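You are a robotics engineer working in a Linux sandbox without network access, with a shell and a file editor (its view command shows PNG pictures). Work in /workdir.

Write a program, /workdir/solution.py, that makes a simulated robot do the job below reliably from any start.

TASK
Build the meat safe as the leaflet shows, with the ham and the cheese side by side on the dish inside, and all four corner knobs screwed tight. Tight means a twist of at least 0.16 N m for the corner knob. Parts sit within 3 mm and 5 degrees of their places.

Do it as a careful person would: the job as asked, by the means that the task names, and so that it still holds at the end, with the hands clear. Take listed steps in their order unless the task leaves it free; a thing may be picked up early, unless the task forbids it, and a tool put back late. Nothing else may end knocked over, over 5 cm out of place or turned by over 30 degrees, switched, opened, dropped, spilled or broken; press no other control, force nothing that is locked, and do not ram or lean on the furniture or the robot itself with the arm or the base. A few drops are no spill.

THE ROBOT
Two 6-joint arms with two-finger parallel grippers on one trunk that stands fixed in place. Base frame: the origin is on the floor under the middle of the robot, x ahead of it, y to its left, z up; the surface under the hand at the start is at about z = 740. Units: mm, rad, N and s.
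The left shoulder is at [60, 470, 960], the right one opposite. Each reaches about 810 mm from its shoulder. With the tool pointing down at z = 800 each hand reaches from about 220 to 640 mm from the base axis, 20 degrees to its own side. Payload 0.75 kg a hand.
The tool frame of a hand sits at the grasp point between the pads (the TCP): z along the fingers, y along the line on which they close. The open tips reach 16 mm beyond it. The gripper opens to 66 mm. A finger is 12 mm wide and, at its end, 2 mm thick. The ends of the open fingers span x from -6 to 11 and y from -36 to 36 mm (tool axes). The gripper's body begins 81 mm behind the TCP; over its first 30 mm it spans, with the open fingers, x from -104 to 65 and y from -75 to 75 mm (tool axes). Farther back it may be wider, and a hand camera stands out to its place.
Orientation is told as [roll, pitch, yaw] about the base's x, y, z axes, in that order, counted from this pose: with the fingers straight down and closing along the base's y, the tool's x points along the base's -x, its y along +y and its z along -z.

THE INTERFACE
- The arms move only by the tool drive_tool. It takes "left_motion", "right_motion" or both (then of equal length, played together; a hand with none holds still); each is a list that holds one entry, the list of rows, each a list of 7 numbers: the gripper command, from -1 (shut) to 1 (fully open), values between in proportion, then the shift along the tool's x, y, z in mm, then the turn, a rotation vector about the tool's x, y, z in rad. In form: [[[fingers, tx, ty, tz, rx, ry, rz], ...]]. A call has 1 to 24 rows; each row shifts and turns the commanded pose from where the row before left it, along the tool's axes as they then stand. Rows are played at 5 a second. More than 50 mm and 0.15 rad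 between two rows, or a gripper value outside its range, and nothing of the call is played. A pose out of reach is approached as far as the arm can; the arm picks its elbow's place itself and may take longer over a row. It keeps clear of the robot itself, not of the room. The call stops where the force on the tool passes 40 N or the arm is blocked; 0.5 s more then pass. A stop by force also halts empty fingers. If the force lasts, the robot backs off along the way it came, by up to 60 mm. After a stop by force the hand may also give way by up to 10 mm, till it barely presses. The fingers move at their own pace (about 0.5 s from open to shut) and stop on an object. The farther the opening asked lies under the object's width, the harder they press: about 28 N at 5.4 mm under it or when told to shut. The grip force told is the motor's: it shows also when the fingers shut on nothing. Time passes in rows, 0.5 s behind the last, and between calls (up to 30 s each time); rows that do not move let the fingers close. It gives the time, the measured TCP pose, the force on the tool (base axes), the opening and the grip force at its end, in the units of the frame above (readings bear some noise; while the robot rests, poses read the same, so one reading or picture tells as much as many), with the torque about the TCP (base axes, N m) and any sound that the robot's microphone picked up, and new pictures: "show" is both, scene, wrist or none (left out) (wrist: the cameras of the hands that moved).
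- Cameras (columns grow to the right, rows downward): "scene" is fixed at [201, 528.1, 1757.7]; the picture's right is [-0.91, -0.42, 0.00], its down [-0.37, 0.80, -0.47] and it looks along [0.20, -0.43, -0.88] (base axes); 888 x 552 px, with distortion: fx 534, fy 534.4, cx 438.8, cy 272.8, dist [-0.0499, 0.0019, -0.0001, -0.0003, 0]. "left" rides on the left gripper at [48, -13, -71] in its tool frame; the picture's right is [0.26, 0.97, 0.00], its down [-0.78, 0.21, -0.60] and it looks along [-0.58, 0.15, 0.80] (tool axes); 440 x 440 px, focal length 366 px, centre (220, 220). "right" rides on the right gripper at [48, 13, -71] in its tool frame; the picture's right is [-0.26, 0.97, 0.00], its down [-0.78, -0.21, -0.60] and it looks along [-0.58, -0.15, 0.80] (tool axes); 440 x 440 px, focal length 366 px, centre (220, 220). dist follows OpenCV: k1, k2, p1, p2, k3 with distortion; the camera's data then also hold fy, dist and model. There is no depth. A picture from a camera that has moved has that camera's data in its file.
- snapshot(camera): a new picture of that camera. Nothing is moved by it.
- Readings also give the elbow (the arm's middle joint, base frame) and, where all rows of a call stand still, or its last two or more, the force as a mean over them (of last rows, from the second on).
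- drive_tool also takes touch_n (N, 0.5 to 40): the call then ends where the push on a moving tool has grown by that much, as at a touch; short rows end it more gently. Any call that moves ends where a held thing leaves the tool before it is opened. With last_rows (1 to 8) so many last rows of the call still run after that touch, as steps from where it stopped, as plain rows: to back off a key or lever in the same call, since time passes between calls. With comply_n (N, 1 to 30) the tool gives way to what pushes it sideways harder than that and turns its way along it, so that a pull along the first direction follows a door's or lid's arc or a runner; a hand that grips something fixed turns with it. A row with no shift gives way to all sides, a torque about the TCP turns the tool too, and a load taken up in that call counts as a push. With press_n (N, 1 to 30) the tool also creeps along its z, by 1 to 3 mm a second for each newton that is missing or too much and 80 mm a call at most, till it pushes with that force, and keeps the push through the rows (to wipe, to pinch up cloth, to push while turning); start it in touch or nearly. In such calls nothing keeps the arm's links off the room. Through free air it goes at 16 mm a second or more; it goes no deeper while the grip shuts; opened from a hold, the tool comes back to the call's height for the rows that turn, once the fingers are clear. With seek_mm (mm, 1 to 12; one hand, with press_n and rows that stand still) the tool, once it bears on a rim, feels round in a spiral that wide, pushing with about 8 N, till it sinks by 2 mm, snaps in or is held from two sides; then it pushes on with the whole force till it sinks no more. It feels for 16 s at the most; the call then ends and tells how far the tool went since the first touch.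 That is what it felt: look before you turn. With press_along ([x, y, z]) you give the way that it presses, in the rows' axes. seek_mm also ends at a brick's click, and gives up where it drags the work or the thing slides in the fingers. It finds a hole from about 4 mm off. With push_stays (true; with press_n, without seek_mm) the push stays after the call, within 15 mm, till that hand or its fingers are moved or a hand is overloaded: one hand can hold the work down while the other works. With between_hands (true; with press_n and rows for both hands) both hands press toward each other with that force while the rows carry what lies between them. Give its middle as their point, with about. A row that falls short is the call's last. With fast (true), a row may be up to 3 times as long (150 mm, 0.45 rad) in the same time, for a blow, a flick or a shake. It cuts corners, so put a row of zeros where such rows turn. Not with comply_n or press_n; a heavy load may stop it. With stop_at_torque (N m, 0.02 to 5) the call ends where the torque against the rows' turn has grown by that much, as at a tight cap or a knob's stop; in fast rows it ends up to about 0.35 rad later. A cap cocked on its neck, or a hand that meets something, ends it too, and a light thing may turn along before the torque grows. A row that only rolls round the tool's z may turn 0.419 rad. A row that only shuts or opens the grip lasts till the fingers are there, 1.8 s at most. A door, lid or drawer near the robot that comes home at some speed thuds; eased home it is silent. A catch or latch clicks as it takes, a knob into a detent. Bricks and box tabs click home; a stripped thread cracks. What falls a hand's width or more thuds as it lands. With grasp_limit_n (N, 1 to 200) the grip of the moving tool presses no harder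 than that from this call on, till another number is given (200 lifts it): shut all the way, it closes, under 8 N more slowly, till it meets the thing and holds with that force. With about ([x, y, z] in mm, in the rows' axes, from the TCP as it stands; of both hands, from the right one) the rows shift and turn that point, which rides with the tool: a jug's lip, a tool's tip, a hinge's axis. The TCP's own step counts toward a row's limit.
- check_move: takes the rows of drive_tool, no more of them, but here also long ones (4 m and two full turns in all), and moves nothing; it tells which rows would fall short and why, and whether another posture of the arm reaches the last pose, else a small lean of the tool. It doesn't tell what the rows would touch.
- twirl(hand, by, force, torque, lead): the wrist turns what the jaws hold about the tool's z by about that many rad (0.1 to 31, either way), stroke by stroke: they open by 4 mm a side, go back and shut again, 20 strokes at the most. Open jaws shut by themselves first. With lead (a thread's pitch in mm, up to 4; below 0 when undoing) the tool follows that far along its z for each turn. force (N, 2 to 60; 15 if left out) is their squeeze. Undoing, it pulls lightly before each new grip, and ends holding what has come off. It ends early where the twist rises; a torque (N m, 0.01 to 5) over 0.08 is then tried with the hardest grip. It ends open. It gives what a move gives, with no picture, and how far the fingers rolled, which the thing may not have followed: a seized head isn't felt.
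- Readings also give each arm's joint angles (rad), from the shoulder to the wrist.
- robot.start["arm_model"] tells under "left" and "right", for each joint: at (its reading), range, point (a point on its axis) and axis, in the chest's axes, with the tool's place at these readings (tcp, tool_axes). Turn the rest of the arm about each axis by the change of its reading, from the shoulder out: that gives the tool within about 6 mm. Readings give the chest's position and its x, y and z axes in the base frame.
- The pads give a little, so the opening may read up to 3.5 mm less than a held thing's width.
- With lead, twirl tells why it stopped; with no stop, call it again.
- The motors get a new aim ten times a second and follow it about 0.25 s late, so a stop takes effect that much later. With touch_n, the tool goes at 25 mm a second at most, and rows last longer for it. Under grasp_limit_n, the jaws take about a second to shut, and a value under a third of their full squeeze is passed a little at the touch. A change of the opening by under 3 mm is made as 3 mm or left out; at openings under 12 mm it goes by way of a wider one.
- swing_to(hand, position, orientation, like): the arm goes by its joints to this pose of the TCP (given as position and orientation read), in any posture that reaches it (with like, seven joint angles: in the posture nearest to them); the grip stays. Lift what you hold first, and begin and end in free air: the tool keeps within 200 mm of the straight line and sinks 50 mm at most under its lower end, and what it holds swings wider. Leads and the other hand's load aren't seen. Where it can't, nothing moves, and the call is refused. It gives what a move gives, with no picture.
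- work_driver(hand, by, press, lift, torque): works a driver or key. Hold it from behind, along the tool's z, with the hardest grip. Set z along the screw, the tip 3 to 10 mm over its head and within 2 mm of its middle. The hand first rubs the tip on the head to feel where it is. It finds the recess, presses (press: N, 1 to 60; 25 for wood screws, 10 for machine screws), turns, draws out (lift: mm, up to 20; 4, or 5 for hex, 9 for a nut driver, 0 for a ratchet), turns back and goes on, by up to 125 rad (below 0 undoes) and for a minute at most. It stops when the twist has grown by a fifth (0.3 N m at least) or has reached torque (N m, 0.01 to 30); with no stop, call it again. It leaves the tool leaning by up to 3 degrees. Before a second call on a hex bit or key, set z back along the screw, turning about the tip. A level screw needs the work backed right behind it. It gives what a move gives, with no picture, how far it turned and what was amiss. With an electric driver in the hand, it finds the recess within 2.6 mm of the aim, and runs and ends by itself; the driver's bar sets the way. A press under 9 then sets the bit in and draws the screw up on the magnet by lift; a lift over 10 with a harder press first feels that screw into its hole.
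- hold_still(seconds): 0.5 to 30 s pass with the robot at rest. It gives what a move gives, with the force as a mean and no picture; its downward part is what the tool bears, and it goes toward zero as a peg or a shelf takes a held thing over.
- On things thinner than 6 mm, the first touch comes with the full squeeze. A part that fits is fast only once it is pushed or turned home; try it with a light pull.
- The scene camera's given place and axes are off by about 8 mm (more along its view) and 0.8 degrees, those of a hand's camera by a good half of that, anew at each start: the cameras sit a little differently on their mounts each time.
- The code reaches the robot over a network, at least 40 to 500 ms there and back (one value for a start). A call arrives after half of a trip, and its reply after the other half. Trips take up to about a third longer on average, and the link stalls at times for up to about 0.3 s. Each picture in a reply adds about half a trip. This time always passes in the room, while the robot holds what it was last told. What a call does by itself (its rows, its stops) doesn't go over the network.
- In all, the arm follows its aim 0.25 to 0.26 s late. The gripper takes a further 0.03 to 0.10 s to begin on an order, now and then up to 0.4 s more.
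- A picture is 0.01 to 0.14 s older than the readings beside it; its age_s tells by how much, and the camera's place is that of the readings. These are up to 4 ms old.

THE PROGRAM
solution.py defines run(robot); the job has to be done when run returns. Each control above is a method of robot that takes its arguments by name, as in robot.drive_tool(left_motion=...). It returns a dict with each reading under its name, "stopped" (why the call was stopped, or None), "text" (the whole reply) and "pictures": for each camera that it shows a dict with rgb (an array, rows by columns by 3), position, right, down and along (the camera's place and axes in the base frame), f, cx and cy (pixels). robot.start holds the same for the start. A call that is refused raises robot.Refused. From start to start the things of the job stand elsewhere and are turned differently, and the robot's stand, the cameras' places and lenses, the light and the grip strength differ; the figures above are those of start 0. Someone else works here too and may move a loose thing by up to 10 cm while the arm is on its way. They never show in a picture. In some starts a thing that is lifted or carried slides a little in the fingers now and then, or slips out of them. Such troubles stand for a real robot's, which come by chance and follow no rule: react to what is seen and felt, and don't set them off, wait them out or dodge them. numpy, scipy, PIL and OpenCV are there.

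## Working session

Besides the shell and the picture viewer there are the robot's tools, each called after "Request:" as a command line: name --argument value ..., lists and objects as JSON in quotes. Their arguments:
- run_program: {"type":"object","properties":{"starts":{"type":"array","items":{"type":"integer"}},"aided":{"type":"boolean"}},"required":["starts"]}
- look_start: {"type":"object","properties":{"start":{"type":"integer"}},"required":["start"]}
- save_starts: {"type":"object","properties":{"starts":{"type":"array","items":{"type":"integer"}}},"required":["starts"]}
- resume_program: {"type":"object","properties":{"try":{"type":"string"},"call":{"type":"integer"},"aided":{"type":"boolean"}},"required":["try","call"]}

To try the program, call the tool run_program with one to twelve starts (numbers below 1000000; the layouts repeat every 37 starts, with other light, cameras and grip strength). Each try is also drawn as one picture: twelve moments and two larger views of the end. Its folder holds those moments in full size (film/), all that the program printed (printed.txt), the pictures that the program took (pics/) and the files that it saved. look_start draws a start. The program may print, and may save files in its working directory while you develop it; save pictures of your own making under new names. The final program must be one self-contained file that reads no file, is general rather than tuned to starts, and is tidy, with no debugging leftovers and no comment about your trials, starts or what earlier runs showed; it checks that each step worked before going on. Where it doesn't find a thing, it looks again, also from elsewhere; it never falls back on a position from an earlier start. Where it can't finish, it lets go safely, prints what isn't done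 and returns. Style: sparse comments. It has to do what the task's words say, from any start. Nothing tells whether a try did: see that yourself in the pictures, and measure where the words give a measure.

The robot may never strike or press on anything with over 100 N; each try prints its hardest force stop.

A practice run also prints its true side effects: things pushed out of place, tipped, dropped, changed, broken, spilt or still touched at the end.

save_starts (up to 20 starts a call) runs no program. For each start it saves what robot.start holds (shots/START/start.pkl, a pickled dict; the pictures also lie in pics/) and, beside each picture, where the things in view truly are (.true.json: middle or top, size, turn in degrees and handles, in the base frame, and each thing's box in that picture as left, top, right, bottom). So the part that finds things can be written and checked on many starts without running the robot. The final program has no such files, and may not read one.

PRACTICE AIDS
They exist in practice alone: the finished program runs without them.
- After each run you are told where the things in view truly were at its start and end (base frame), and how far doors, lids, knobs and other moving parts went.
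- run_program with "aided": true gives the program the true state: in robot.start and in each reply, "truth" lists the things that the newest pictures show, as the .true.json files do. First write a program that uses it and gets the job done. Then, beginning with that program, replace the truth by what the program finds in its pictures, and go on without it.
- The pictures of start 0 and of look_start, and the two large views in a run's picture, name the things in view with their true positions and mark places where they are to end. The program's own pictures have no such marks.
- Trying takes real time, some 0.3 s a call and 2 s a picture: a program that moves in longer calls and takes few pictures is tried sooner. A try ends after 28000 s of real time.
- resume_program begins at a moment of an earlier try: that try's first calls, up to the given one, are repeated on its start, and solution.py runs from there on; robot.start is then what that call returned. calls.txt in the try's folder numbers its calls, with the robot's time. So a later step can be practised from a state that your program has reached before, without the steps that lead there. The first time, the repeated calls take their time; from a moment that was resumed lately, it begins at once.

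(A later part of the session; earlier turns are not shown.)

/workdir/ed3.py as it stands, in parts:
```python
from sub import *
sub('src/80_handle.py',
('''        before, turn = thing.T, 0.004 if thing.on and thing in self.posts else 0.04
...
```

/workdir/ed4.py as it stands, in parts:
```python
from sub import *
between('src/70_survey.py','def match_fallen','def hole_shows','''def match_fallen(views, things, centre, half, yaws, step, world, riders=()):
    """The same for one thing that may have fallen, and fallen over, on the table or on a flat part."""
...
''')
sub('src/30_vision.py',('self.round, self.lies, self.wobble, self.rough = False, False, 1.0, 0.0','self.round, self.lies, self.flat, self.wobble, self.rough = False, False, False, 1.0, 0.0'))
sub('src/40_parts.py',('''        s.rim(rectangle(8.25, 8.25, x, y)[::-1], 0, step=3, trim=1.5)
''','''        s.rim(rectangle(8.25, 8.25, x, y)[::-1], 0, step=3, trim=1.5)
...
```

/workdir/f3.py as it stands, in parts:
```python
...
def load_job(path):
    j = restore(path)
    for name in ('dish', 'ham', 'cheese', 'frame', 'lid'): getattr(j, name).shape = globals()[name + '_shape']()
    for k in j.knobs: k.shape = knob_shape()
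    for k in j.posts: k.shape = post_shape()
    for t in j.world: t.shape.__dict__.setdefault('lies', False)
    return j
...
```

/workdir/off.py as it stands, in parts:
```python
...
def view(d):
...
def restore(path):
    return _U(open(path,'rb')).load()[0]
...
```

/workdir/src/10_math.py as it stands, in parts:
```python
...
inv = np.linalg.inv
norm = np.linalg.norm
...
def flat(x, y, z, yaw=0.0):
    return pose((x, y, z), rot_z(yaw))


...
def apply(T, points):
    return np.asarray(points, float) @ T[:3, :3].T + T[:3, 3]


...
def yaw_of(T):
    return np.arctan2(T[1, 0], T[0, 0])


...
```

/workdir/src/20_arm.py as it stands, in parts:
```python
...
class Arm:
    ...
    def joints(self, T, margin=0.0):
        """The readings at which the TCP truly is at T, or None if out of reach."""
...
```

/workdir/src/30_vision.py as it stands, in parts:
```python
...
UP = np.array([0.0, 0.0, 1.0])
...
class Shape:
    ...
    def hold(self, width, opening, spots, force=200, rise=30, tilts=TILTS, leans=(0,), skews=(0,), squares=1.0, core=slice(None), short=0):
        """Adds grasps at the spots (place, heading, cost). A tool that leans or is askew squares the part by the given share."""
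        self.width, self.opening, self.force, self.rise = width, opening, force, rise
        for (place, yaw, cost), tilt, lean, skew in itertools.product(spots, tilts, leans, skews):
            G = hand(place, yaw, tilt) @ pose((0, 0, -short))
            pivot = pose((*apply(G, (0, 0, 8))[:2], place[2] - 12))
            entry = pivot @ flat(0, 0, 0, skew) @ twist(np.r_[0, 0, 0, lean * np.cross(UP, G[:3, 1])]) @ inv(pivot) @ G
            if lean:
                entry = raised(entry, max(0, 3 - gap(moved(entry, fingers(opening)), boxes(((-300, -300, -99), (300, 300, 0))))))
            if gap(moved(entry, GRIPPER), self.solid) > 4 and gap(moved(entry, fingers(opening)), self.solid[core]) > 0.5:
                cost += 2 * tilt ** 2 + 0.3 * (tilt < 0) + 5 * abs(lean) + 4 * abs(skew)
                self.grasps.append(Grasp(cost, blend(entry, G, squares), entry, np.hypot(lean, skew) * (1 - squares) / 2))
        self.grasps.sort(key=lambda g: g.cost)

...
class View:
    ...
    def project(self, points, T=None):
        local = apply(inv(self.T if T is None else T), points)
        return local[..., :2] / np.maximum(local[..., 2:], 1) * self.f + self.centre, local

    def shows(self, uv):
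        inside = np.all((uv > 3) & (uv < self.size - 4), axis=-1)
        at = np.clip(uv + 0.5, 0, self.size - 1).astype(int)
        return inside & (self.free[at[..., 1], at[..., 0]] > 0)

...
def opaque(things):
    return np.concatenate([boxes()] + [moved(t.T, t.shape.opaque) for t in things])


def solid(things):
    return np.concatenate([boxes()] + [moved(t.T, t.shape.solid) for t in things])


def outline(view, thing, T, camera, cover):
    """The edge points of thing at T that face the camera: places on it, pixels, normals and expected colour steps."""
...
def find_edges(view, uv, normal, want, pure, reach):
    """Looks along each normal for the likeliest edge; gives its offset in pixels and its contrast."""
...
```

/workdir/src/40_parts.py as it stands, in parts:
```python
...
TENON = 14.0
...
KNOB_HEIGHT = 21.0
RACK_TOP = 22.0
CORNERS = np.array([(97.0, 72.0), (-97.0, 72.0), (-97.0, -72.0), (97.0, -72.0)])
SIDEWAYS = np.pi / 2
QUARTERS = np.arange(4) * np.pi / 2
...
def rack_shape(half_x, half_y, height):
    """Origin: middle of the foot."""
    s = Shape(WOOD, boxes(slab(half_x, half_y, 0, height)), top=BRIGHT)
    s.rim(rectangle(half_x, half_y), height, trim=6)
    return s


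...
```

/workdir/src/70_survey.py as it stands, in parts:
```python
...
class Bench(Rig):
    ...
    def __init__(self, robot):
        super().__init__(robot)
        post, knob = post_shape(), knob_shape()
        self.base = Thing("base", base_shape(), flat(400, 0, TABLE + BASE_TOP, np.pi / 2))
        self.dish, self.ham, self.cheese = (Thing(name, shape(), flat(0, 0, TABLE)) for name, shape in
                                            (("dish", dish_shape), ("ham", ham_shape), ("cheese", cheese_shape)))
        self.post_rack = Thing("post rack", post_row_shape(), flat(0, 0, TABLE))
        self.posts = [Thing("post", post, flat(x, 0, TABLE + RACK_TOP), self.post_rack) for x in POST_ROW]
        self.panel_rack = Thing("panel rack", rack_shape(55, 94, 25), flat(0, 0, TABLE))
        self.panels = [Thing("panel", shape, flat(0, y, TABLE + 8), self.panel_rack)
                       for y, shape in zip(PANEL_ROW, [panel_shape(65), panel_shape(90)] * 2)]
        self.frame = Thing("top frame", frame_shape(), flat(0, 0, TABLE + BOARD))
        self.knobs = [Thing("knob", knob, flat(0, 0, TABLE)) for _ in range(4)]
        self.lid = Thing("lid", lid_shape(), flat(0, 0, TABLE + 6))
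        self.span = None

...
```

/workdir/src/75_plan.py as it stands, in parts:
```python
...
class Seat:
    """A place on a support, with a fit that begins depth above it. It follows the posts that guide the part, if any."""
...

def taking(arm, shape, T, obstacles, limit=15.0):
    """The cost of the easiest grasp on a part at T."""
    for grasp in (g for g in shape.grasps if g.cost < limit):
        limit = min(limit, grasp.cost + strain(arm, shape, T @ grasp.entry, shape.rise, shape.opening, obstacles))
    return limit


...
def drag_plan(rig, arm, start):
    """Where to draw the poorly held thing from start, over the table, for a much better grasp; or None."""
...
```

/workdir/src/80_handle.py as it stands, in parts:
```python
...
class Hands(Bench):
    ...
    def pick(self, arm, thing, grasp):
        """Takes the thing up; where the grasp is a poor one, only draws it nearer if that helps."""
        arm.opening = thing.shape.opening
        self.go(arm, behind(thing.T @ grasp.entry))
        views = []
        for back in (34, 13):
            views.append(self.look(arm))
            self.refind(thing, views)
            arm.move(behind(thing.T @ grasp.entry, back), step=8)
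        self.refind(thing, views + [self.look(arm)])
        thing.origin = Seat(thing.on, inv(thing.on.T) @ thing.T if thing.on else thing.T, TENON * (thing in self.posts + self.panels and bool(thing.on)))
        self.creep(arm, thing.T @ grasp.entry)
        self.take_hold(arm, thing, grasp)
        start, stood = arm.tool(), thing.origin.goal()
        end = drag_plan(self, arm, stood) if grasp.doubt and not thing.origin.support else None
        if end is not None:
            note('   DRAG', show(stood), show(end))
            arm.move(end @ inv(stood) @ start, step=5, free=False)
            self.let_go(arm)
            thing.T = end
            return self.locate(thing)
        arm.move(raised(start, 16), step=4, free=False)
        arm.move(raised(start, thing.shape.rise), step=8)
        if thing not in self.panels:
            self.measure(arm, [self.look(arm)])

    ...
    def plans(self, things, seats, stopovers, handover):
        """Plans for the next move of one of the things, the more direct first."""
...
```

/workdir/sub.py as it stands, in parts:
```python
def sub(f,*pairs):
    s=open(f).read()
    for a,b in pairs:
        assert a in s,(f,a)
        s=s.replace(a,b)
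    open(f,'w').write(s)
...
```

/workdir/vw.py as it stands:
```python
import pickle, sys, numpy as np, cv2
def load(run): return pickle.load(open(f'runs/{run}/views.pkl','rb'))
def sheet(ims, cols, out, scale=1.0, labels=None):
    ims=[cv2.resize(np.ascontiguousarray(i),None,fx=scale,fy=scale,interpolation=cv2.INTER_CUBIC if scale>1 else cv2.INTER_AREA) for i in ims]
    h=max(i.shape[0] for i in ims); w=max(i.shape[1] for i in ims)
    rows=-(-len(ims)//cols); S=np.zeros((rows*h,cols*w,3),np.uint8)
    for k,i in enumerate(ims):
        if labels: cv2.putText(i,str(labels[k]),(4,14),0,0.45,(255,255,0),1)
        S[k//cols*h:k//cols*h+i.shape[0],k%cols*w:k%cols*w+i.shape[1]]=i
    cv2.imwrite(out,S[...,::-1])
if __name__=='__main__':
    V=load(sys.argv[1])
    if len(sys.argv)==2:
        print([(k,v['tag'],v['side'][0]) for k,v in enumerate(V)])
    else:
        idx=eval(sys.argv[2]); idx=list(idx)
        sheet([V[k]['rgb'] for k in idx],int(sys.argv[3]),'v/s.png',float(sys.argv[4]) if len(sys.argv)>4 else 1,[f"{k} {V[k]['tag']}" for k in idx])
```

```bash
cd /workdir && sed -n 150,260p runs/049_start231/log.txt | cut -c1-235 | grep -v "refind"; grep -c "PLAN lid" runs/049_start*/log.txt
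```

```text
   study post [135, 136] share 0.86 of 312 moved [-0.32 -0.22  0.42 -0.13  0.14 -0.77] base 82/94 [ 0.3   0.32 -0.  ]
   sits? across 0.5 up 0.6 turn 0.1
CHECKPOINT set_post_0 call 437 cpu 163
PLAN panel left 8.0 tilt 20 [-13.   0. 118.]  handover to [  0. -72.   0.] yaw 180.0 lean 0.0 call 437
   shut 4.8 miss [ 0.15  0.51  0.4  -0.1  -0.05  0.52]
   study panel [140, 141] share 0.78 of 229 moved [-0.23  0.34 -1.45  0.76  0.07 -0.48]
   study panel [140, 141, 142] share 0.79 of 262 moved [ 0.08 -0.2  -0.11 -0.01 -0.05  0.01]
   shut 4.8 miss [-1.13  0.18  1.62  0.15 -0.1   0.05]
   study panel [143, 144, 145] share 0.87 of 170 moved [-1.57  0.3  -0.18 -0.44  0.09  0.34] base 103/116 [-0.88  0.43 -0.05] post 199/238 [1.14 1.09 0.02] post 298/341 [-0.66  0.78  0.38]
   try 0 133:-6.7(2.1) 133:-3.6(2.1) 133:+1.7(1.2) 130:-1.1(0.7) 129:-1.0(0.4) 120:+3.1(0.8) 120:+4.1(1.0) [7.1 3.8 2.5]
   study panel [146, 147] share 0.95 of 113 moved [ 1.13 -0.49 -1.01 -0.16 -3.67  0.09] base 58/70 [ 0.03 -0.48  0.06] post 171/192 [-0.21 -0.09  0.7 ] post 127/147 [ 0.05 -0.45  0.15]
   try 1 133:+1.3(2.7) 130:+0.1(0.8) 129:-0.8(0.3) 120:+2.9(2.7) 120:+3.0(1.6) [7.8 2.7 2.4]
   study panel [148, 149] share 0.84 of 113 moved [ 0.06  0.17  0.03  0.25  0.59 -0.11] base 54/63 [ 0.25  0.36 -0.06] post 188/220 [ 0.28 -0.25  0.06] post 123/145 [0.15 0.55 0.02]
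   try 2 133:-0.4(1.8) 130:+0.4(1.6) 129:-3.8(0.9) 128:-0.8(2.3) 128:+1.9(1.2) 128:-3.4(1.4) 128:+1.3(0.9) 120:+6.5(4.1) 120:+7.5(4.1) [5.2 1.8 9.2]
   study panel [150, 151] share 0.83 of 108 moved [ 2.34 -0.06  2.78 -0.73  0.76 -0.08] base 53/63 [-0.18 -0.25  0.07] post 193/226 [-0.13  0.08  0.08] post 124/143 [-0.06 -0.56 -0.3 ]
   try 3 133:-4.9(0.5) 133:-5.0(1.1) 133:+1.5(0.7) 130:-1.7(0.6) 129:+1.0(1.6) 128:+2.0(0.9) 120:+4.6(2.1) 120:+4.8(2.8) [2.  1.6 4.2]
   study panel [152, 153, 154] share 0.90 of 226 moved [-1.63  0.59 -1.1   0.54 -3.4  -0.02] base 149/162 [ 0.05 -0.17 -0.02] post 328/432 [-0.23 -0.21 -0.84] post 318/379 [ 0.14 -0.24 -0.28]
   try 4 133:-0.3(0.8) 130:+1.8(0.6) 129:-4.7(1.0) 128:-0.6(0.3) 120:+5.1(2.0) 120:+5.7(1.8) [-4.  -2.1  1.8]
   study panel [155, 156] share 0.88 of 101 moved [-1.12  0.11 -0.37 -0.5  -0.41 -0.74] base 66/74 [-0.03  0.29 -0.14] post 213/270 [ 0.01  0.27 -0.53] post 179/204 [-0.07  0.26 -0.2 ]
   try 5 133:-3.1(1.8) 133:-2.1(0.4) 130:+0.3(0.4) 129:+1.6(1.6) 128:-2.0(0.8) 120:-0.2(0.6) 116:+0.3(0.6)    study panel [157, 158] share 0.92 of 96 moved [ 0.46 -0.11  0.06  0.85  0.11  0.23] base 75/79 [ 0.14  0.45 -0.15] post 143/1
   entered [-7.58 -7.7  -7.04 -6.92] 105:-2.1(1.9) 93:+3.2(0.8) 81:+3.3(1.6) 69:-0.0(2.1) 57:+0.2(2.5) 45:+0.5(2.2) 34:-0.4(2.8) 25:+5.0(2.2) 19:+0.1(2.0) 14:+0.3(1.2) 10:+3.8(1.1) 6:-0.4(1.2) 2:+3.2(1.4) -2:+5.4(3.1) -2:+5.4(2.8) [ 0.
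   study panel [159, 160] share 0.90 of 100 moved [-0.9  -0.16 -0.11 -0.49 -0.3  -0.06] base 67/72 [-0.19 -0.09  0.03] post 193/265 [-0.53 -0.23  0.14] post 183/207 [-0.24 -0.   -0.02]
   try 6 133:+0.5(0.6) 130:-2.8(0.5) 129:-0.1(2.0) 128:+0.3(1.3) 128:-0.1(1.0) 120:-0.1(0.4) 116:+1.4(0.5)    study panel [161, 162] share 0.91 of 97 moved [ 1.12  0.26  0.73  0.78 -0.1   0.04] base 74/78 [0.57 0.11 0.1 ] post 119/171 
   entered [-6.01 -6.1  -6.69 -6.6 ] 106:-0.3(1.6) 94:+3.6(1.5) 82:+5.2(1.3) 70:+0.4(1.0) 58:+0.6(1.3) 46:+0.6(1.8) 34:+0.4(1.6) 26:+0.8(1.9) 19:+0.1(1.7) 14:+0.6(2.2) 10:+0.4(1.2) 6:-2.5(1.1) 2:+0.7(1.8) -2:+4.8(2.0) -2:+5.3(2.2) [-2.
   study panel [163, 164] share 0.94 of 100 moved [-0.26 -0.06 -1.04 -0.65 -0.27  0.07] base 66/73 [-1.08 -0.63 -0.02] post 216/274 [-1.6   1.02  0.84] post 190/221 [-1.01 -0.6  -1.16]
   try 7 133:+0.5(1.2) 130:-2.1(0.2) 129:-3.3(2.4) 128:-1.0(0.3) 120:+4.2(1.0) 120:+4.2(1.1) [5.1 2.2 0.3]
   study panel [165, 166, 167] share 0.92 of 118 moved [ 4.86 -0.19  1.42  0.02  0.32  0.33] base 138/148 [0.57 0.28 0.14] post 256/316 [ 0.45 -0.47  0.76] post 342/375 [ 1.05  0.92 -0.21]
   try 8 133:-1.2(1.3) 130:-1.1(1.0) 129:-1.2(1.5) 128:-0.2(2.3) 128:+0.4(0.6) 120:+7.1(2.7) 120:+6.8(3.5) [2.6 1.4 4.4]
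   study panel [168, 169] share 0.88 of 102 moved [-1.54 -0.26 -0.44  0.14  0.11  0.26] base 114/122 [ 0.48 -0.14  0.07] post 193/234 [-0.13 -0.38 -0.02] post 187/214 [ 0.79 -0.04 -0.14]
   try 9 133:-1.0(0.6) 130:+1.0(0.6) 129:-1.4(1.3) 128:-0.6(1.5) 128:-1.0(1.1) 128:-0.5(0.9) 120:+4.3(2.7) 120:+4.2(3.1) [-4.  -0.5  4.5]
   study panel [170, 171] share 0.89 of 95 moved [ 3.01  0.02 -0.4  -0.31 -1.24 -0.39] base 114/122 [ 0.36 -0.01  0.04] post 184/226 [ 0.18 -0.29  0.43] post 212/239 [ 0.41 -0.06 -0.81]
   try 10 133:+5.5(4.9) 130:+3.7(7.4) 129:+1.4(7.9) 128:+2.6(6.5) 128:+3.3(6.0) 128:+1.4(5.6) 128:+0.6(6.4) 128:+0.8(4.5) 128:+1.7(5.0) 128:-0.9(4.8) 120:+5.5(4.3) 120:+6.0(4.7) [-0.5  2.8  5.4]
   study panel [172, 173] share 0.73 of 90 moved [ 5.64  0.1  -2.94  1.11 -1.04 -0.83] base 119/128 [-0.22  0.01  0.05] post 132/165 [-0.06  0.14  0.09] post 40/112 [-0.49  0.27  0.21]
   try 11 133:-2.0(1.9) 130:-0.5(1.2) 129:-1.7(0.8) 120:+6.3(3.1) 120:+4.4(2.2) [-0.6  0.7  4.5]
TROUBLE the panel does not go in
PLAN panel right 0.6 tilt 48 [ 57.65  -0.26 105.87]  handover to None call 684
   study panel [174, 175] share 0.44 of 215 moved [ 2.54 -0.57 11.69 -1.6  -0.07  0.88]
   study panel [174, 175] share 0.84 of 201 moved [  4.47   0.23 -11.36   1.27 -30.03  -0.46]
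   study panel [174, 175, 176] share 0.87 of 290 moved [ 0.14  0.12 -0.05 -0.35  0.49  0.28]
   shut 4.8 miss [-0.64  0.59  0.86 -0.13 -0.16 -0.25]
PLAN panel left 0.7 tilt 0 [-13.64   0.   117.14]   to [  0.4 -23.5   7.2] yaw 0.1 lean 0.0 call 703
   study panel [177, 178, 179] share 0.64 of 231 moved [ 0.14 -0.47  9.76 -0.06 -1.31  0.03] panel rack 128/166 [-0.54  2.91  0.07]
   try 0 23:-1.8(1.6) 20:+0.9(0.5) 19:-0.0(1.1) 18:+1.1(0.9) 10:+8.0(3.4) 10:+9.0(3.5) [-2.9  0.4 13.8]
   study panel [180, 181] share 0.81 of 132 moved [-0.49 -0.15 -0.65  0.1  -0.82  0.02] panel rack 93/110 [-0.23 -0.42 -0.01]
   try 1 23:+1.1(0.8) 20:+0.4(1.2) 19:+0.1(1.1) 18:+1.0(1.2) 18:+1.1(0.9) 10:+8.3(2.1) 10:+9.5(3.4) [-2.2  0.9 15.3]
   study panel [182, 183] share 0.83 of 133 moved [ 0.08  0.13 -0.22  0.36 -0.97 -0.27] panel rack 94/113 [ 0.04  0.38 -0.06]
   try 2 23:-1.0(1.4) 20:-0.3(1.0) 19:+0.2(0.6) 10:+8.2(2.6) 10:+9.4(3.3) [-3.1  1.8 15.9]
   study panel [184, 185] share 0.85 of 135 moved [ 0.57 -0.1  -0.37  0.05 -1.05  0.08] panel rack 89/109 [-0.09 -0.17  0.03]
   try 3 23:+0.0(0.8) 20:+0.3(0.9) 19:+0.4(0.7) 10:+8.5(3.2) 10:+9.4(4.2) [-3.4  1.8 15.6]
   study panel [186, 187, 188] share 0.79 of 231 moved [ 0.42 -0.26 -0.74 -0.33 -0.86 -0.11] panel rack 128/166 [0.4  0.47 0.07]
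   try 4 23:+0.1(0.9) 20:+0.4(1.1) 19:+1.2(1.4) 18:+1.9(1.1) 18:+1.7(1.1) 18:+1.6(1.8) 18:+1.6(1.8) 18:+1.6(1.7) 18:+1.6(1.7) 18:+1.6(1.4) 10:+9.0(3.3) 10:+10.0(3.8) [-4.2  1.5 16.5]
   study panel [189, 190] share 0.63 of 133 moved [ 0.03  0.1  -1.56  0.06 -0.78  0.06] panel rack 88/108 [-0.23 -0.68 -0.01]
   try 5 23:-1.8(1.7) 20:+1.0(0.2) 19:+1.6(1.2) 18:+2.6(1.5) 18:+2.6(1.8) 18:+3.1(1.3) [-2.7  0.6  8. ]
   study panel [191, 192] share 0.77 of 136 moved [-0.12  0.16  1.12 -0.06 -0.61  0.05] panel rack 88/109 [0.49 0.14 0.  ]
   try 6 23:-1.0(2.0) 20:+1.2(1.3) 19:+0.7(1.3) 18:+1.4(1.8) 18:+1.4(1.9) 18:+1.4(1.8) 18:+1.4(1.8) 18:+1.4(1.7) 18:+1.4(1.7) 18:+1.4(1.7) 10:+8.8(3.5) 10:+9.8(3.8) [-4.8  1.2 19.3]
   study panel [193, 194] share 0.80 of 135 moved [ 0.3  -0.12 -0.01  0.15 -0.78 -0.  ] panel rack 89/106 [-0.16  0.07 -0.  ]
   try 7 23:-2.3(4.1) 20:+0.3(1.4) 19:-0.1(1.6) 18:-4.5(2.8) 18:-2.5(1.8) 18:-1.3(1.8) 18:+0.4(0.7) 10:-2.4(2.5) 4:-3.3(2.3) 0:-0.5(1.3) [0.5 0.3 0.8]
   study panel [195, 196] share 0.72 of 104 moved [-1.05 -0.56  0.14 -0.02  0.03  0.28] panel rack 75/110 [ 0.35 -1.51 -0.05]
   study panel [195, 196] share 0.75 of 106 moved [-0.49 -1.62 -0.96 -0.61 -0.06 -0.1 ] panel rack 98/110 [-0.29  1.16  0.05]
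   sits? across 1.1 up 0.1 turn 0.3
   study panel [197, 198] share 0.85 of 133 moved [-1.16 -1.14  0.08  0.24  0.03  0.4 ] panel rack 87/138 [ 0.07 -0.29 -0.05]
   study panel [197, 198] share 0.72 of 129 moved [-1.17 -2.45 -5.02 -1.62  0.05 -0.26] panel rack 112/138 [0.06 0.51 0.02]
   sits? across 1.9 up 0.1 turn 0.5
PLAN panel left 6.7 tilt 28 [-13.   0. 118.]  handover to [  0. -72.   0.] yaw 180.0 lean 0.0 call 816
   shut 4.8 miss [-0.35  0.29  0.83 -0.24  0.07 -0.15]
   study panel [202, 203] share 0.79 of 215 moved [ 3.46 -0.14  2.26  0.7   1.56  0.15]
   study panel [202, 203, 204] share 0.77 of 258 moved [-0.51  0.48 -0.24  0.1   0.07  0.01]
   shut 4.8 miss [-2.21  0.19  1.92  0.24 -0.29  0.05]
   study panel [205, 206, 207] share 0.89 of 154 moved [-1.11 -0.22 -0.09 -0.55  0.02  0.3 ] base 112/123 [-0.45  0.13 -0.08] post 339/408 [-0.07  0.31 -0.14] post 291/344 [-0.26 -0.1   0.93]
   try 0 133:-5.9(2.8) 133:+1.3(1.5) 130:-0.4(0.7) 129:-1.7(0.9) 128:+0.2(2.8) 128:+0.4(1.6) 128:-3.9(1.3) 128:+3.5(0.8) 120:-4.1(1.7) 116:-0.1(0.4)    study panel [208, 209] share 0.89 of 127 moved [ 0.68 -0.1  -0.01  0.32  0.05 -0.12
   entered [-7.55 -7.57 -7.65 -7.64] 104:-3.4(2.1) 92:-1.4(1.9) 80:-2.9(1.6) 68:-1.5(2.2) 56:-0.0(1.5) 44:-0.4(1.5) 33:-0.4(2.0) 25:+0.1(2.1) 19:-0.4(0.6) 14:-0.7(0.9) 10:-2.0(1.8) 6:-0.7(1.2) 2:-0.6(1.7) -2:+2.0(1.0) [-0.4  0.3  4.2]
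   study panel [210, 211] share 0.69 of 98 moved [-0.17  0.13  0.12  0.2  -0.02  0.22] base 101/108 [-0.53  0.52 -0.05] post 150/187 [ 0.51  0.75 -0.28] post 49/65 [-0.52  0.38  0.09]
   study panel [210, 211] share 0.85 of 99 moved [ 1.71  1.98  1.79  1.01 -0.8  -0.12] base 100/107 [ 0.09 -0.22  0.09] post 145/181 [-0.11 -0.19 -0.08] post 50/64 [ 0.23 -0.44  0.22]
   sits? across 2.1 up 3.0 turn 1.3
   study panel [212, 213] share 0.90 of 127 moved [-1.06  0.    1.18  0.53  0.56  0.56] base 102/107 [ 0.52 -0.2  -0.07] post 263/320 [-0.35 -0.34  0.82] post 141/177 [ 0.44 -0.06 -0.34]
   try 1 133:-6.8(1.5) 133:-1.7(1.5) 130:-1.2(1.7) 129:-0.3(1.7) 128:+0.8(1.3) 128:-0.1(1.8) 128:-1.7(1.9) 128:+3.1(1.4) 128:+0.2(0.9) 120:-3.0(0.8) 116:-2.9(0.8)    study panel [214, 215] share 0.87 of 122 moved [-0.68  0.25  1.22  0.
   entered [-11.93 -12.   -12.59 -12.52] 100:-2.8(0.5) 88:-0.3(0.9) 76:+4.1(1.1) 64:-0.1(1.4) 52:+3.3(1.4) 40:-0.0(0.8) 30:-0.2(1.4) 22:-0.5(0.9) 17:-0.1(1.0) 13:-2.5(0.9) 9:+1.0(0.6) 5:-0.3(1.1) 1:-0.4(0.8) [0.7 0.8 0.7]
   study panel [216, 217] share 0.73 of 103 moved [-0.03  0.5   0.21 -0.01 -0.03 -0.31] base 103/109 [-0.54  0.63 -0.12] post 136/183 [-0.23  0.66  0.97] post 60/71 [-0.82  0.95 -0.16]
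   study panel [216, 217] share 0.76 of 100 moved [ 2.46  1.01  2.56  0.61 -0.53  0.61] base 104/108 [ 0.05 -0.17  0.13] post 137/184 [-0.39 -0.2   0.33] post 58/70 [ 0.12 -0.38 -0.05]
   sits? across 0.7 up 0.3 turn 0.1
   study panel [218, 219] share 0.80 of 162 moved [-0.69  0.35  0.06 -0.06 -0.03  0.12] base 136/143 [-0.31  0.15 -0.1 ] post 149/189 [-0.16  0.52 -0.09] post 192/260 [-0.42  0.33  0.25]
   study panel [218, 219] share 0.79 of 163 moved [ 0.25  2.36  0.22  1.09 -0.12  0.  ] base 136/143 [ 0.26 -0.1   0.02] post 144/185 [-0.14 -0.21 -0.02] post 186/243 [ 0.26 -0.17 -0.04]
   sits? across 1.0 up 0.2 turn 0.2
CHECKPOINT set_panel_3 call 930 cpu 219
PLAN panel left 6.1 tilt 46 [-26.   0. 118.]  handover to [-97.   0.   0.] yaw 90.0 lean 0.0 call 930
   shut 4.8 miss [-2.01  0.31  0.55  0.08 -0.16  0.02]
   study panel [223, 224] share 0.74 of 167 moved [0.65 0.95 0.69 0.74 2.66 0.11]
   study panel [223, 224, 225] share 0.73 of 197 moved [-0.09  0.05 -0.08 -0.01  0.02 -0.07]
   shut 4.8 miss [ 0.33 -0.28  0.18 -0.01  0.11  0.17]
   study panel [226, 227, 228] share 0.92 of 170 moved [-1.06  0.81  3.72 -0.19  3.09 -0.76] base 92/106 [-0.22 -0.13  0.01] post 386/474 [-0.3  -0.57 -0.17] post 249/318 [ 0.32 -0.51 -0.38]
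   try 0 133:-1.2(0.8) 130:-0.0(1.1) 129:+0.8(0.5) 120:+3.9(2.7) 120:+5.0(3.7) [1.4 1.3 8.1]
   study panel [229, 230] share 0.93 of 86 moved [-0.45 -0.66  0.02 -0.82 -0.27 -0.91] base 68/75 [ 0.2   0.16 -0.11] post 184/236 [ 0.08  0.48 -0.48] post 105/181 [-0.21  0.22 -1.46]
   try 1 133:-1.3(0.9) 130:-1.2(0.9) 129:-0.7(0.9) 128:+0.4(0.4) 120:+3.6(3.6) 120:+4.6(3.6) [1.6 1.3 9. ]
   study panel [231, 232] share 0.96 of 84 moved [ 0.12 -0.33  0.15 -0.7  -0.51  0.24] base 67/77 [-0.01 -0.11  0.02] post 179/231 [ 0.03 -0.2  -0.32] post 104/181 [ 0.27 -0.08 -0.71]
   try 2 133:+0.8(0.6) 130:+0.1(0.9) 129:+0.3(1.0) 128:-1.7(0.9) 120:+3.4(1.5) 120:+4.3(3.8) [2.  1.2 8.1]
   study panel [233, 234] share 0.96 of 84 moved [ 0.22 -0.23  0.13 -0.11 -0.49  0.26] base 69/78 [0.02 0.03 0.07] post 175/230 [ 0.14 -0.12 -0.19] post 107/181 [ 0.17 -0.06 -0.34]
   try 3 133:-0.2(0.8) 130:+1.2(0.5) 129:-1.2(1.8) 128:-0.7(1.6) 128:-0.5(0.4) 120:+3.5(2.4) 120:+4.5(3.4) [ 0.5 -0.3  7.8]
   study panel [235, 236, 237] share 0.93 of 179 moved [ 1.18  0.37 -0.48  1.05 -0.43  1.1 ] base 92/103 [-0.92 -0.71 -0.06] post 333/396 [-0.55 -0.62  0.82] post 233/277 [ 0.17 -0.84  1.71]
   try 4 133:-0.3(0.6) 130:+0.2(0.6) 129:-0.5(0.4) 120:+2.8(2.5) 120:+3.2(2.5) [0.5 1.3 4.8]
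   study panel [238, 239] share 0.92 of 97 moved [ 0.03  0.64  0.2  -0.23  2.46 -0.08] base 40/42 [0.47 0.04 0.02] post 204/246 [0.43 0.08 0.23] post 103/125 [0.17 0.36 0.24]
   try 5 133:-0.6(1.3) 130:-0.1(1.4) 129:-0.5(1.0) 128:-0.9(1.3) 128:-1.2(1.9) 128:+0.3(1.0) 120:+4.1(3.7) 120:+4.9(3.7) [0.9 0.4 8.6]
   study panel [240, 241] share 0.92 of 98 moved [-0.12 -0.14 -0.14  0.09 -0.66  0.18] base 43/44 [-0.14  0.01 -0.01] post 195/231 [-0.12  0.15 -0.03] post 105/123 [-0.15 -0.25  0.16]
runs/049_start224/log.txt:2
runs/049_start225/log.txt:1
runs/049_start226/log.txt:1
runs/049_start227/log.txt:1
runs/049_start228/log.txt:1
runs/049_start229/log.txt:1
runs/049_start230/log.txt:1
runs/049_start231/log.txt:1
runs/049_start232/log.txt:1
runs/049_start233/log.txt:1
runs/049_start234/log.txt:1
runs/049_start235/log.txt:0
```

```bash
cd /workdir && cat g9.py; python3 - <<'E'
import json,glob
for f in sorted(glob.glob('shots/*/pics/*.true.json')+glob.glob('shots/*/*.true.json'))[:40]:
    d=json.load(open(f))
    L=d if isinstance(d,list) else d.get('things',d)
    for t in L:
        if 'panel block' in str(t): print(f,t); break
E
```

```text
from off import *
import sys
r=sys.argv[1]; D=load(r); j=restore(f'runs/{r}/ck_survey.pkl'); name=sys.argv[2]; out=[];lab=[]
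for k in eval(sys.argv[3]):
    for t,(n,_,T) in zip(j.world,D[k]['things']): t.T=T
    out.append(draw(view(D[k]),[t for t in j.world if t.name==name],j.world,1.5)); lab.append(f"{k} {D[k]['tag']}")
sheet(out,4,'v/s.png',0.58,lab)
```

```bash
cd /workdir && ls shots | head -50 | tr '\n' ' '; ls shots/0 shots/0/pics pics | head -20; grep -l "panel block" -r shots pics start0 | head -3; python3 g9.py 049_start231 "panel rack" "[177,178,180,186,187,195,197,198]"
```

```text
0 1 10 11 12 13 14 15 16 17 18 19 2 20 21 22 23 24 25 26 27 28 29 3 30 31 32 33 34 35 36 4 5 6 7 8 9 pics:

shots/0:
pics
start.pkl

shots/0/pics:
000_left.json
000_left.png
000_left.true.json
000_right.json
000_right.png
000_right.true.json
000_scene.json
000_scene.png
000_scene.true.json
```

View /workdir/v/s.png

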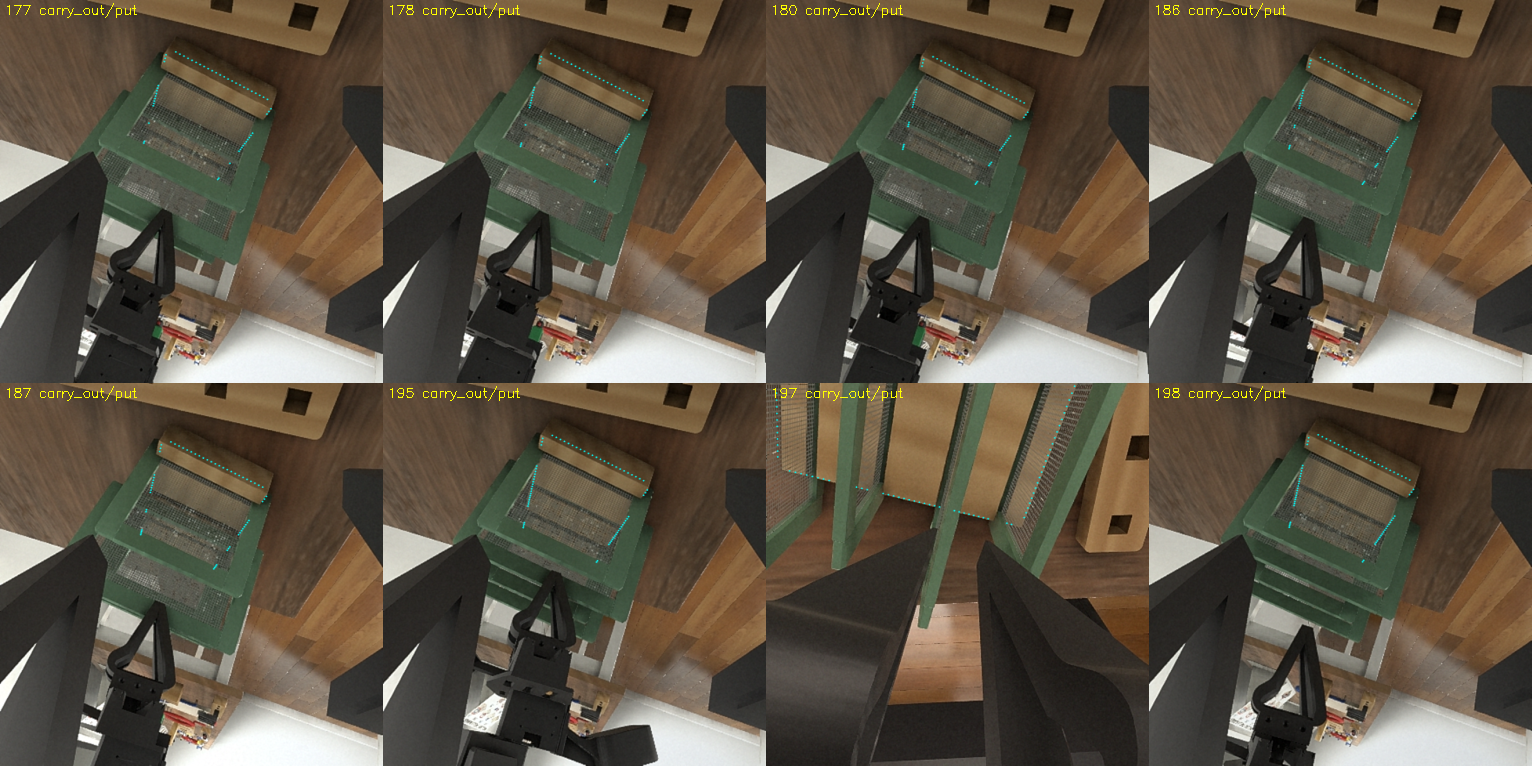

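```bash
cd /workdir && cat off.py | head -40; cat > h2.py <<'E'
from off import *
import sys
for r in sys.argv[1:]:
    D=load(r); j=restore(f'runs/{r}/ck_survey.pkl')
    rack=j.panel_rack; i=j.world.index(rack)
    ks=[k for k,d in enumerate(D) if len(d['things'])==len(j.world)]
    vs=[]
    for k in ks:
        for t,(n,_,T) in zip(j.world,D[k]['things']): t.T=T
        v=view(D[k]); p,uv,nn,w=outline(v,rack,rack.T,v.T,np.concatenate([v.blockers,opaque([t for t in j.world])]))
        if v.shows(uv).sum()>25 and norm(v.T[:3,3]-rack.T[:3,3])<420: vs.append(k)
    # per-edge residuals
    A=[];b=[]
    for k in vs:
        for t,(n,_,T) in zip(j.world,D[k]['things']): t.T=T
        T0=[T for n,_,T in D[ks[0]]['things']][i]; rack.T=T0
        v=view(D[k]); p,uv,nn,w=outline(v,rack,rack.T,v.T,np.concatenate([v.blockers,solid([t for t in j.world if t is not rack])]))
        ok=v.shows(uv+10*nn)&v.shows(uv-10*nn)
        if ok.sum()<5: continue
        p,uv,nn,w=p[ok],uv[ok],nn[ok],w[ok]
        off,c=find_edges(v,uv,nn,w,False,10)
        for side,(ax,sg,h) in enumerate(((0,1,55),(0,-1,55),(1,1,94),(1,-1,94))):
            m=(np.abs(p[:,ax]-sg*h)<0.01)&(c>0.05)
            if m.sum()<5: continue
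            e=np.zeros(3); e[ax]=sg
            d1=((v.project(apply(rack.T,p[m]+e))[0]-uv[m])*nn[m]).sum(1).mean(); d2=((v.project(apply(rack.T,p[m]+UP))[0]-uv[m])*nn[m]).sum(1).mean()
            row=np.zeros(5); row[side]=d1; row[4]=d2; A.append(row); b.append(np.median(off[m]))
    A=np.array(A);b=np.array(b); w=np.ones(len(b))
    for _ in range(10):
        x=np.linalg.lstsq(A*w[:,None],b*w,rcond=None)[0]; w=1/np.sqrt(1+((A@x-b)/1.0)**2)
    print(r,len(b),(A!=0).sum(0),'dx+,dx-,dy+,dy-,dz',x.round(1),'res',np.median(np.abs(A@x-b)).round(1))
E
python3 h2.py 049_start231 049_start230 049_start228 049_start226 049_start232
```

```text
# offline helpers: loads src and wraps saved views
import glob, pickle, sys, numpy as np, cv2
from vw import sheet, load
for f in sorted(glob.glob('src/[1-8]*.py')): exec(compile(open(f).read(), f, 'exec'))
np.set_printoptions(suppress=True, precision=2, linewidth=170)
def view(d):
    v = View.__new__(View)
    v.rgb, v.q, v.T, v.d = d['rgb'], d['q'], d['T'].copy(), d
    v.f, v.centre, v.size = 365.5, np.array([219.5, 219.5]), np.array([440, 440])
    v.image = cv2.GaussianBlur(v.rgb.astype(np.float32), (0, 0), 0.7)
    v.blockers = d.get('blockers', boxes()); v.carried = {}
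    T, w = d['hands'][0 if d['side'] == 'left' else 1]
    v.free = np.ones(v.rgb.shape[:2], np.uint8)
    for side in (-1, 1):
        cv2.fillConvexPoly(v.free, cv2.convexHull(v.project(apply(T, (FINGER_OUTLINE + (0, w / 2, 0)) * (1, side, 1)))[0].astype(np.int32)), 0)
    return v
def views(run): return [view(d) for d in load(run)]
def draw(v, things, world=None, scale=2, crop=None, mask=False, T=None):
    im = cv2.resize(v.rgb, None, fx=scale, fy=scale, interpolation=cv2.INTER_CUBIC)
    if mask:
        for c in cv2.findContours(cv2.resize(1 - v.free, None, fx=scale, fy=scale), cv2.RETR_LIST, cv2.CHAIN_APPROX_SIMPLE)[0]: cv2.polylines(im, [c], True, (255, 0, 255), 1)
    for t in things:
        if t.T is None: continue
        p, uv, n, w = outline(v, t, t.T, v.T if T is None else T, np.concatenate([opaque(things if world is None else world), v.blockers]))
        for u, ok in zip(uv, v.shows(uv)):
            if ok: cv2.circle(im, tuple(np.round(((u + 0.5) * scale - 0.5) * 16).astype(int)), 14, (0, 255, 255), -1, cv2.LINE_AA, 4)
    if crop is not None:
        x, y, w, h = crop; im = im[int(y * scale):int((y + h) * scale), int(x * scale):int((x + w) * scale)]
    return np.ascontiguousarray(im)
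def around(v, p, half):
    u = v.project(np.array(p, float))[0]
    x, y = np.clip(u - half, 0, 440 - 2 * half).astype(int)
    return (x, y, 2 * half, 2 * half)
def show(T): return f"{T[:3,3].round(1)} yaw {np.degrees(yaw_of(T)):.1f} lean {np.degrees(lean_of(T)):.1f}"
def tri(obs):
    A = np.zeros((3, 3)); b = np.zeros(3)
    for v, uv in obs:
        d = v.T[:3, :3] @ np.r_[(np.array(uv) - v.centre) / v.f, 1]; d /= norm(d)
        P = np.eye(3) - np.outer(d, d); A += P; b += P @ v.T[:3, 3]
    return np.linalg.solve(A, b)
049_start231 67 [16 12  2 37 67] dx+,dx-,dy+,dy-,dz [-0.  -0.4 -2.  -2.2  5.4] res 0.7
049_start230 71 [24  5 19 23 71] dx+,dx-,dy+,dy-,dz [-1.6  1.8 -1.6 -2.4  4.5] res 0.3
049_start228 47 [25  1  4 17 47] dx+,dx-,dy+,dy-,dz [ 2.3 -1.5 -1.5 -2.4  2.4] res 0.6
049_start226 22 [12  2  3  5 22] dx+,dx-,dy+,dy-,dz [ 0.2 -0.5 -1.9 -2.2  4.5] res 0.3
049_start232 38 [ 9  9  8 12 38] dx+,dx-,dy+,dy-,dz [ 0.4  0.3 -1.6 -2.   3.6] res 0.3
```

```bash
cd /workdir && sed -e 's/rack=j.panel_rack/rack=j.post_rack/; s/((0,1,55),(0,-1,55),(1,1,94),(1,-1,94))/((0,1,115),(0,-1,115),(1,1,25),(1,-1,25))/' h2.py > h3.py && python3 h3.py 049_start231 049_start230 049_start228 049_start226 049_start232; grep -h "refind post" runs/049_start2*/log.txt | grep -v "," | sed 's/.*moved \[//' | awk '{s+=$3; n++} END {print "first refind dz", s/n, n}';  grep -h "refind post" runs/049_start2*/log.txt | sed 's/.*moved \[//' | awk '{s+=$3; n++} END {print "sum refind dz per pick", 3*s/n}'; grep -h -A1 "shut 2[45]" runs/049_start2*/log.txt | grep "study post" | sed 's/.*moved \[//' | awk '{s+=$3; n++} END {print "in-hand dz", s/n, n}'
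```

```text
049_start231 213 [ 24  39  70  80 213] dx+,dx-,dy+,dy-,dz [ 5.1 -6.  -3.3  3.8  2.4] res 0.5
049_start230 149 [ 12  22  46  69 149] dx+,dx-,dy+,dy-,dz [ 2.8 -1.9  0.1  0.3  1.7] res 0.4
049_start228 120 [ 11  12  48  49 120] dx+,dx-,dy+,dy-,dz [-1.3  0.7  0.6 -0.4  1.8] res 0.3
049_start226 143 [ 22  22  52  47 143] dx+,dx-,dy+,dy-,dz [ 1.1 -2.  -0.8  0.8  2.2] res 0.8
049_start232 104 [  6  16  35  47 104] dx+,dx-,dy+,dy-,dz [-0.4  1.5  0.   0.1  1.4] res 0.8
first refind dz 0.801224 49
sum refind dz per pick 1.36082
in-hand dz 0.331837 49
```

```bash
cd /workdir && cat f3.py; cat f4.py | head -30; cat sub.py
```

```text
from off import *
import time
from t3 import desc
def load_job(path):
    j = restore(path)
    for name in ('dish', 'ham', 'cheese', 'frame', 'lid'): getattr(j, name).shape = globals()[name + '_shape']()
    for k in j.knobs: k.shape = knob_shape()
    for k in j.posts: k.shape = post_shape()
    for t in j.world: t.shape.__dict__.setdefault('lies', False)
    return j
def sim_install(j):
    def install(things,seats,stopovers=list,handover=False,fetch=None):
        for _ in range(6):
            t0=time.time()
            p=next((p for p in j.plans(things,seats,stopovers(),handover) if p.arm),None)
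            if not p: print('   NO PLAN'); return things[0]
            print('   ',desc(p), show(p.thing.T),'->',show(p.seat.goal()) if p.seat else None, 'final' if p.seat in seats else '', round(time.time()-t0,1))
            th=p.thing; th.T=p.seat.goal(); th.on=p.seat.support; things=[th]
            if p.seat in seats: return th
    j.install=install
    j.tighten=lambda *a: True
if __name__=='__main__':
    for fall,yaw,xy in ((np.pi,0,(392,-125)),(SIDEWAYS,0,(392,-125)),(SIDEWAYS,1.5,(392,-225)),(SIDEWAYS,2.5,(450,-425)),(np.pi,0,(500,-350)),(np.pi,0,(330,-450))):
        j=load_job('runs/043_start117/ck_set_knob_2.pkl'); sim_install(j)
        loose=[k for k in j.knobs if k not in j.capped.values()]
        k=loose[0]; k.T=k.shape.on_table(*xy,yaw,fall); j.capped[9]=loose[1]
        print('knob',fall,yaw,xy); j.set_knob(0)
    for yaw,xy in ((0,(400,-150)),(1.5,(400,-150)),(2.5,(420,300)),(-1,(330,180))):
        j=load_job('runs/043_start117/ck_set_post_1.pkl'); sim_install(j)
        k=[p for p in j.posts if p not in j.corners.values()][0]; k.T=k.shape.on_table(*xy,yaw,SIDEWAYS); k.on=None
        print('post',yaw,xy,j.base.T[:2,3]); j.set_post(0)
    for yaw,xy in ((0,(500,-200)),(1.5,(500,-200)),(2.5,(520,-300))):
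        j=load_job('runs/043_start117/ck_set_ham.pkl'); sim_install(j)
        k=j.cheese; k.T=k.shape.on_table(*xy,yaw,SIDEWAYS); k.on=None
        print('cheese',yaw,xy,j.base.T[:2,3]); j.set_cheese()
from off import *
for run,idx in (('044_start117',[0,1,2,3,4,5,6]),('043_start117',[291,292,293,294,295])):
    V = views(run)
    k=Thing('knob',knob_shape(),flat(392.7,-124.6,740))
    print(match_fallen([V[i] for i in idx[:4]],[k],np.array([392.,-124]),30,[0],3,[]),show(k.T))
    print([round(hole_shows([V[i]],k.T@pose(21*UP,rot_y(np.pi))),2) for i in idx])
import os
for run in sorted(glob.glob('runs/043_*')):
    run=os.path.basename(run); V=views(run)
    if not os.path.exists(f'runs/{run}/ck_survey.pkl'): continue
    j=restore(f'runs/{run}/ck_survey.pkl')
    ids=[i for i,v in enumerate(V) if 'survey' in v.d['tag']]
    e=[hole_shows([V[i]],k.T@pose(21*UP,rot_y(np.pi))) for k in j.knobs for i in ids]
    print(run,np.round(sorted(x for x in e if x),2)[[0,-3,-2,-1]])
def sub(f,*pairs):
    s=open(f).read()
    for a,b in pairs:
        assert a in s,(f,a)
        s=s.replace(a,b)
    open(f,'w').write(s)
def between(f,a,b,new):
    s=open(f).read(); i=s.index(a); j=s.index(b,i) if b else len(s)
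    open(f,'w').write(s[:i]+new+s[j:])
```

```bash
cd /workdir && python3 - <<'E'
from sub import sub
sub('src/30_vision.py',
 ('''        """Adds grasps at the spots (place, heading, cost). A tool that leans or is askew squares the part by the given share."""''',
  '''        """Adds grasps at the spots (place, heading, cost).

        A tool that leans or is askew squares the part by the given share; one that stays much askew is fit only for dragging.
        """'''),
 ("5 * abs(lean) + 4 * abs(skew)\n", "5 * abs(lean) + 4 * abs(skew) + 8 * (abs(lean) * (1 - squares) > 0.1)\n"))
sub('src/75_plan.py', ("limit=15.0", "limit=22.0"))
sub('src/40_parts.py', ("RACK_TOP = 22.0\n", "RACK_TOP = 23.8\nSLOT = 22.0\n"))
sub('src/70_survey.py', ("rack_shape(55, 94, 25)", "rack_shape(55, 92, 8 + SLOT)"))
sub('src/80_handle.py', ("        thing.origin = Seat(thing.on, inv(thing.on.T) @ thing.T if thing.on else thing.T, TENON * (thing in self.posts + self.panels and bool(thing.on)))\n",
"""        depth = TENON * (thing in self.posts) + SLOT * (thing in self.panels)
        thing.origin = Seat(thing.on, inv(thing.on.T) @ thing.T, depth) if thing.on else Seat(None, thing.T)
"""))
E
cat > h4.py <<'E'
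from f3 import *
import os
seen=set()
for r in sorted(glob.glob('runs/04[789]_start*')):
    if not os.path.exists(r+'/ck_set_dish.pkl'): continue
    j=load_job(r+'/ck_set_dish.pkl'); j.span=(-700,700); ham=j.ham
    spots = lambda x, *turns: [Seat(j.base, flat(x, 0, 0, a + turn)) for a in QUARTERS[::2] for turn in turns]
    seats=spots(35,0); out=[]
    for k in range(5):
        p=next((p for p in j.plans([ham],seats,spots(-35, 0) + spots(-15, 0, 0.5, -0.5, 1, -1, np.pi / 2),False) if p.arm),None)
        if not p: out.append('NO PLAN'); break
        g=p.grasp; out.append(f'{p.arm.side[0]} c{p.cost:.1f} g{g.cost:.1f} d{g.doubt:.3f}')
        if not g.doubt: break
        a=p.arm; a.q=a.joints(ham.T@g.entry); a.held=ham; ham.grip=inv(g.pose)
        t0=time.time(); end=drag_plan(j,a,ham.T); a.held=None
        if end is None: out.append('LIFT'+' STRONG!!!'*(g.cost>8)); break
        d=inv(ham.T)@end; out.append(f'drag {norm(d[:2,3]):.0f} {yaw_of(d):.2f} ({time.time()-t0:.0f}s)'); ham.T=end
    print(r[5:],' | '.join(out),flush=True)
E
timeout 570 python3 h4.py
```

```text
047_start200 r c7.0 g1.3 d0.000
047_start201 r c3.2 g0.7 d0.000
047_start202 NO PLAN
047_start203 r c1.2 g0.5 d0.000
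047_start204 r c2.1 g0.5 d0.000
047_start205 r c0.6 g0.1 d0.000
047_start206 r c5.9 g1.5 d0.041 | drag 85 -0.00 (0s) | r c3.8 g0.2 d0.000
047_start207 r c4.5 g0.5 d0.000
047_start208 r c2.3 g1.0 d0.055 | LIFT
047_start209 r c0.8 g0.2 d0.000
047_start210 r c0.8 g0.2 d0.000
047_start211 r c6.5 g2.0 d0.069 | drag 85 -0.30 (0s) | r c4.0 g0.2 d0.000
048_start212 r c3.5 g2.0 d0.069 | LIFT
048_start213 r c5.2 g0.7 d0.000
048_start214 r c1.5 g0.2 d0.000
048_start215 r c0.5 g0.0 d0.000
048_start216 NO PLAN
048_start217 r c6.2 g1.8 d0.069 | drag 60 0.00 (1s) | r c2.8 g1.2 d0.041 | LIFT
048_start218 r c0.6 g0.1 d0.000
048_start219 r c0.6 g0.0 d0.000
048_start220 r c11.0 g10.0 d0.105 | drag 85 0.00 (1s) | r c1.6 g0.2 d0.000
048_start221 r c1.4 g0.2 d0.000
048_start222 r c11.2 g6.0 d0.069 | drag 85 -0.30 (0s) | r c4.2 g0.5 d0.000
048_start223 r c4.0 g0.2 d0.000
049_start224 l c8.6 g3.3 d0.055 | drag 85 -0.00 (0s) | l c1.9 g0.7 d0.000
049_start225 r c2.2 g0.5 d0.000
049_start226 r c5.0 g1.0 d0.041 | LIFT
049_start227 r c1.0 g0.0 d0.000
049_start228 r c5.5 g1.0 d0.000
049_start229 r c15.9 g11.2 d0.118 | drag 85 -0.00 (1s) | r c2.8 g1.0 d0.000
049_start230 r c1.1 g0.2 d0.000
049_start231 r c0.6 g0.1 d0.000
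049_start232 r c0.8 g0.2 d0.000
049_start233 r c1.0 g0.2 d0.000
049_start234 r c1.3 g0.2 d0.000
049_start235 r c3.7 g0.1 d0.000
```

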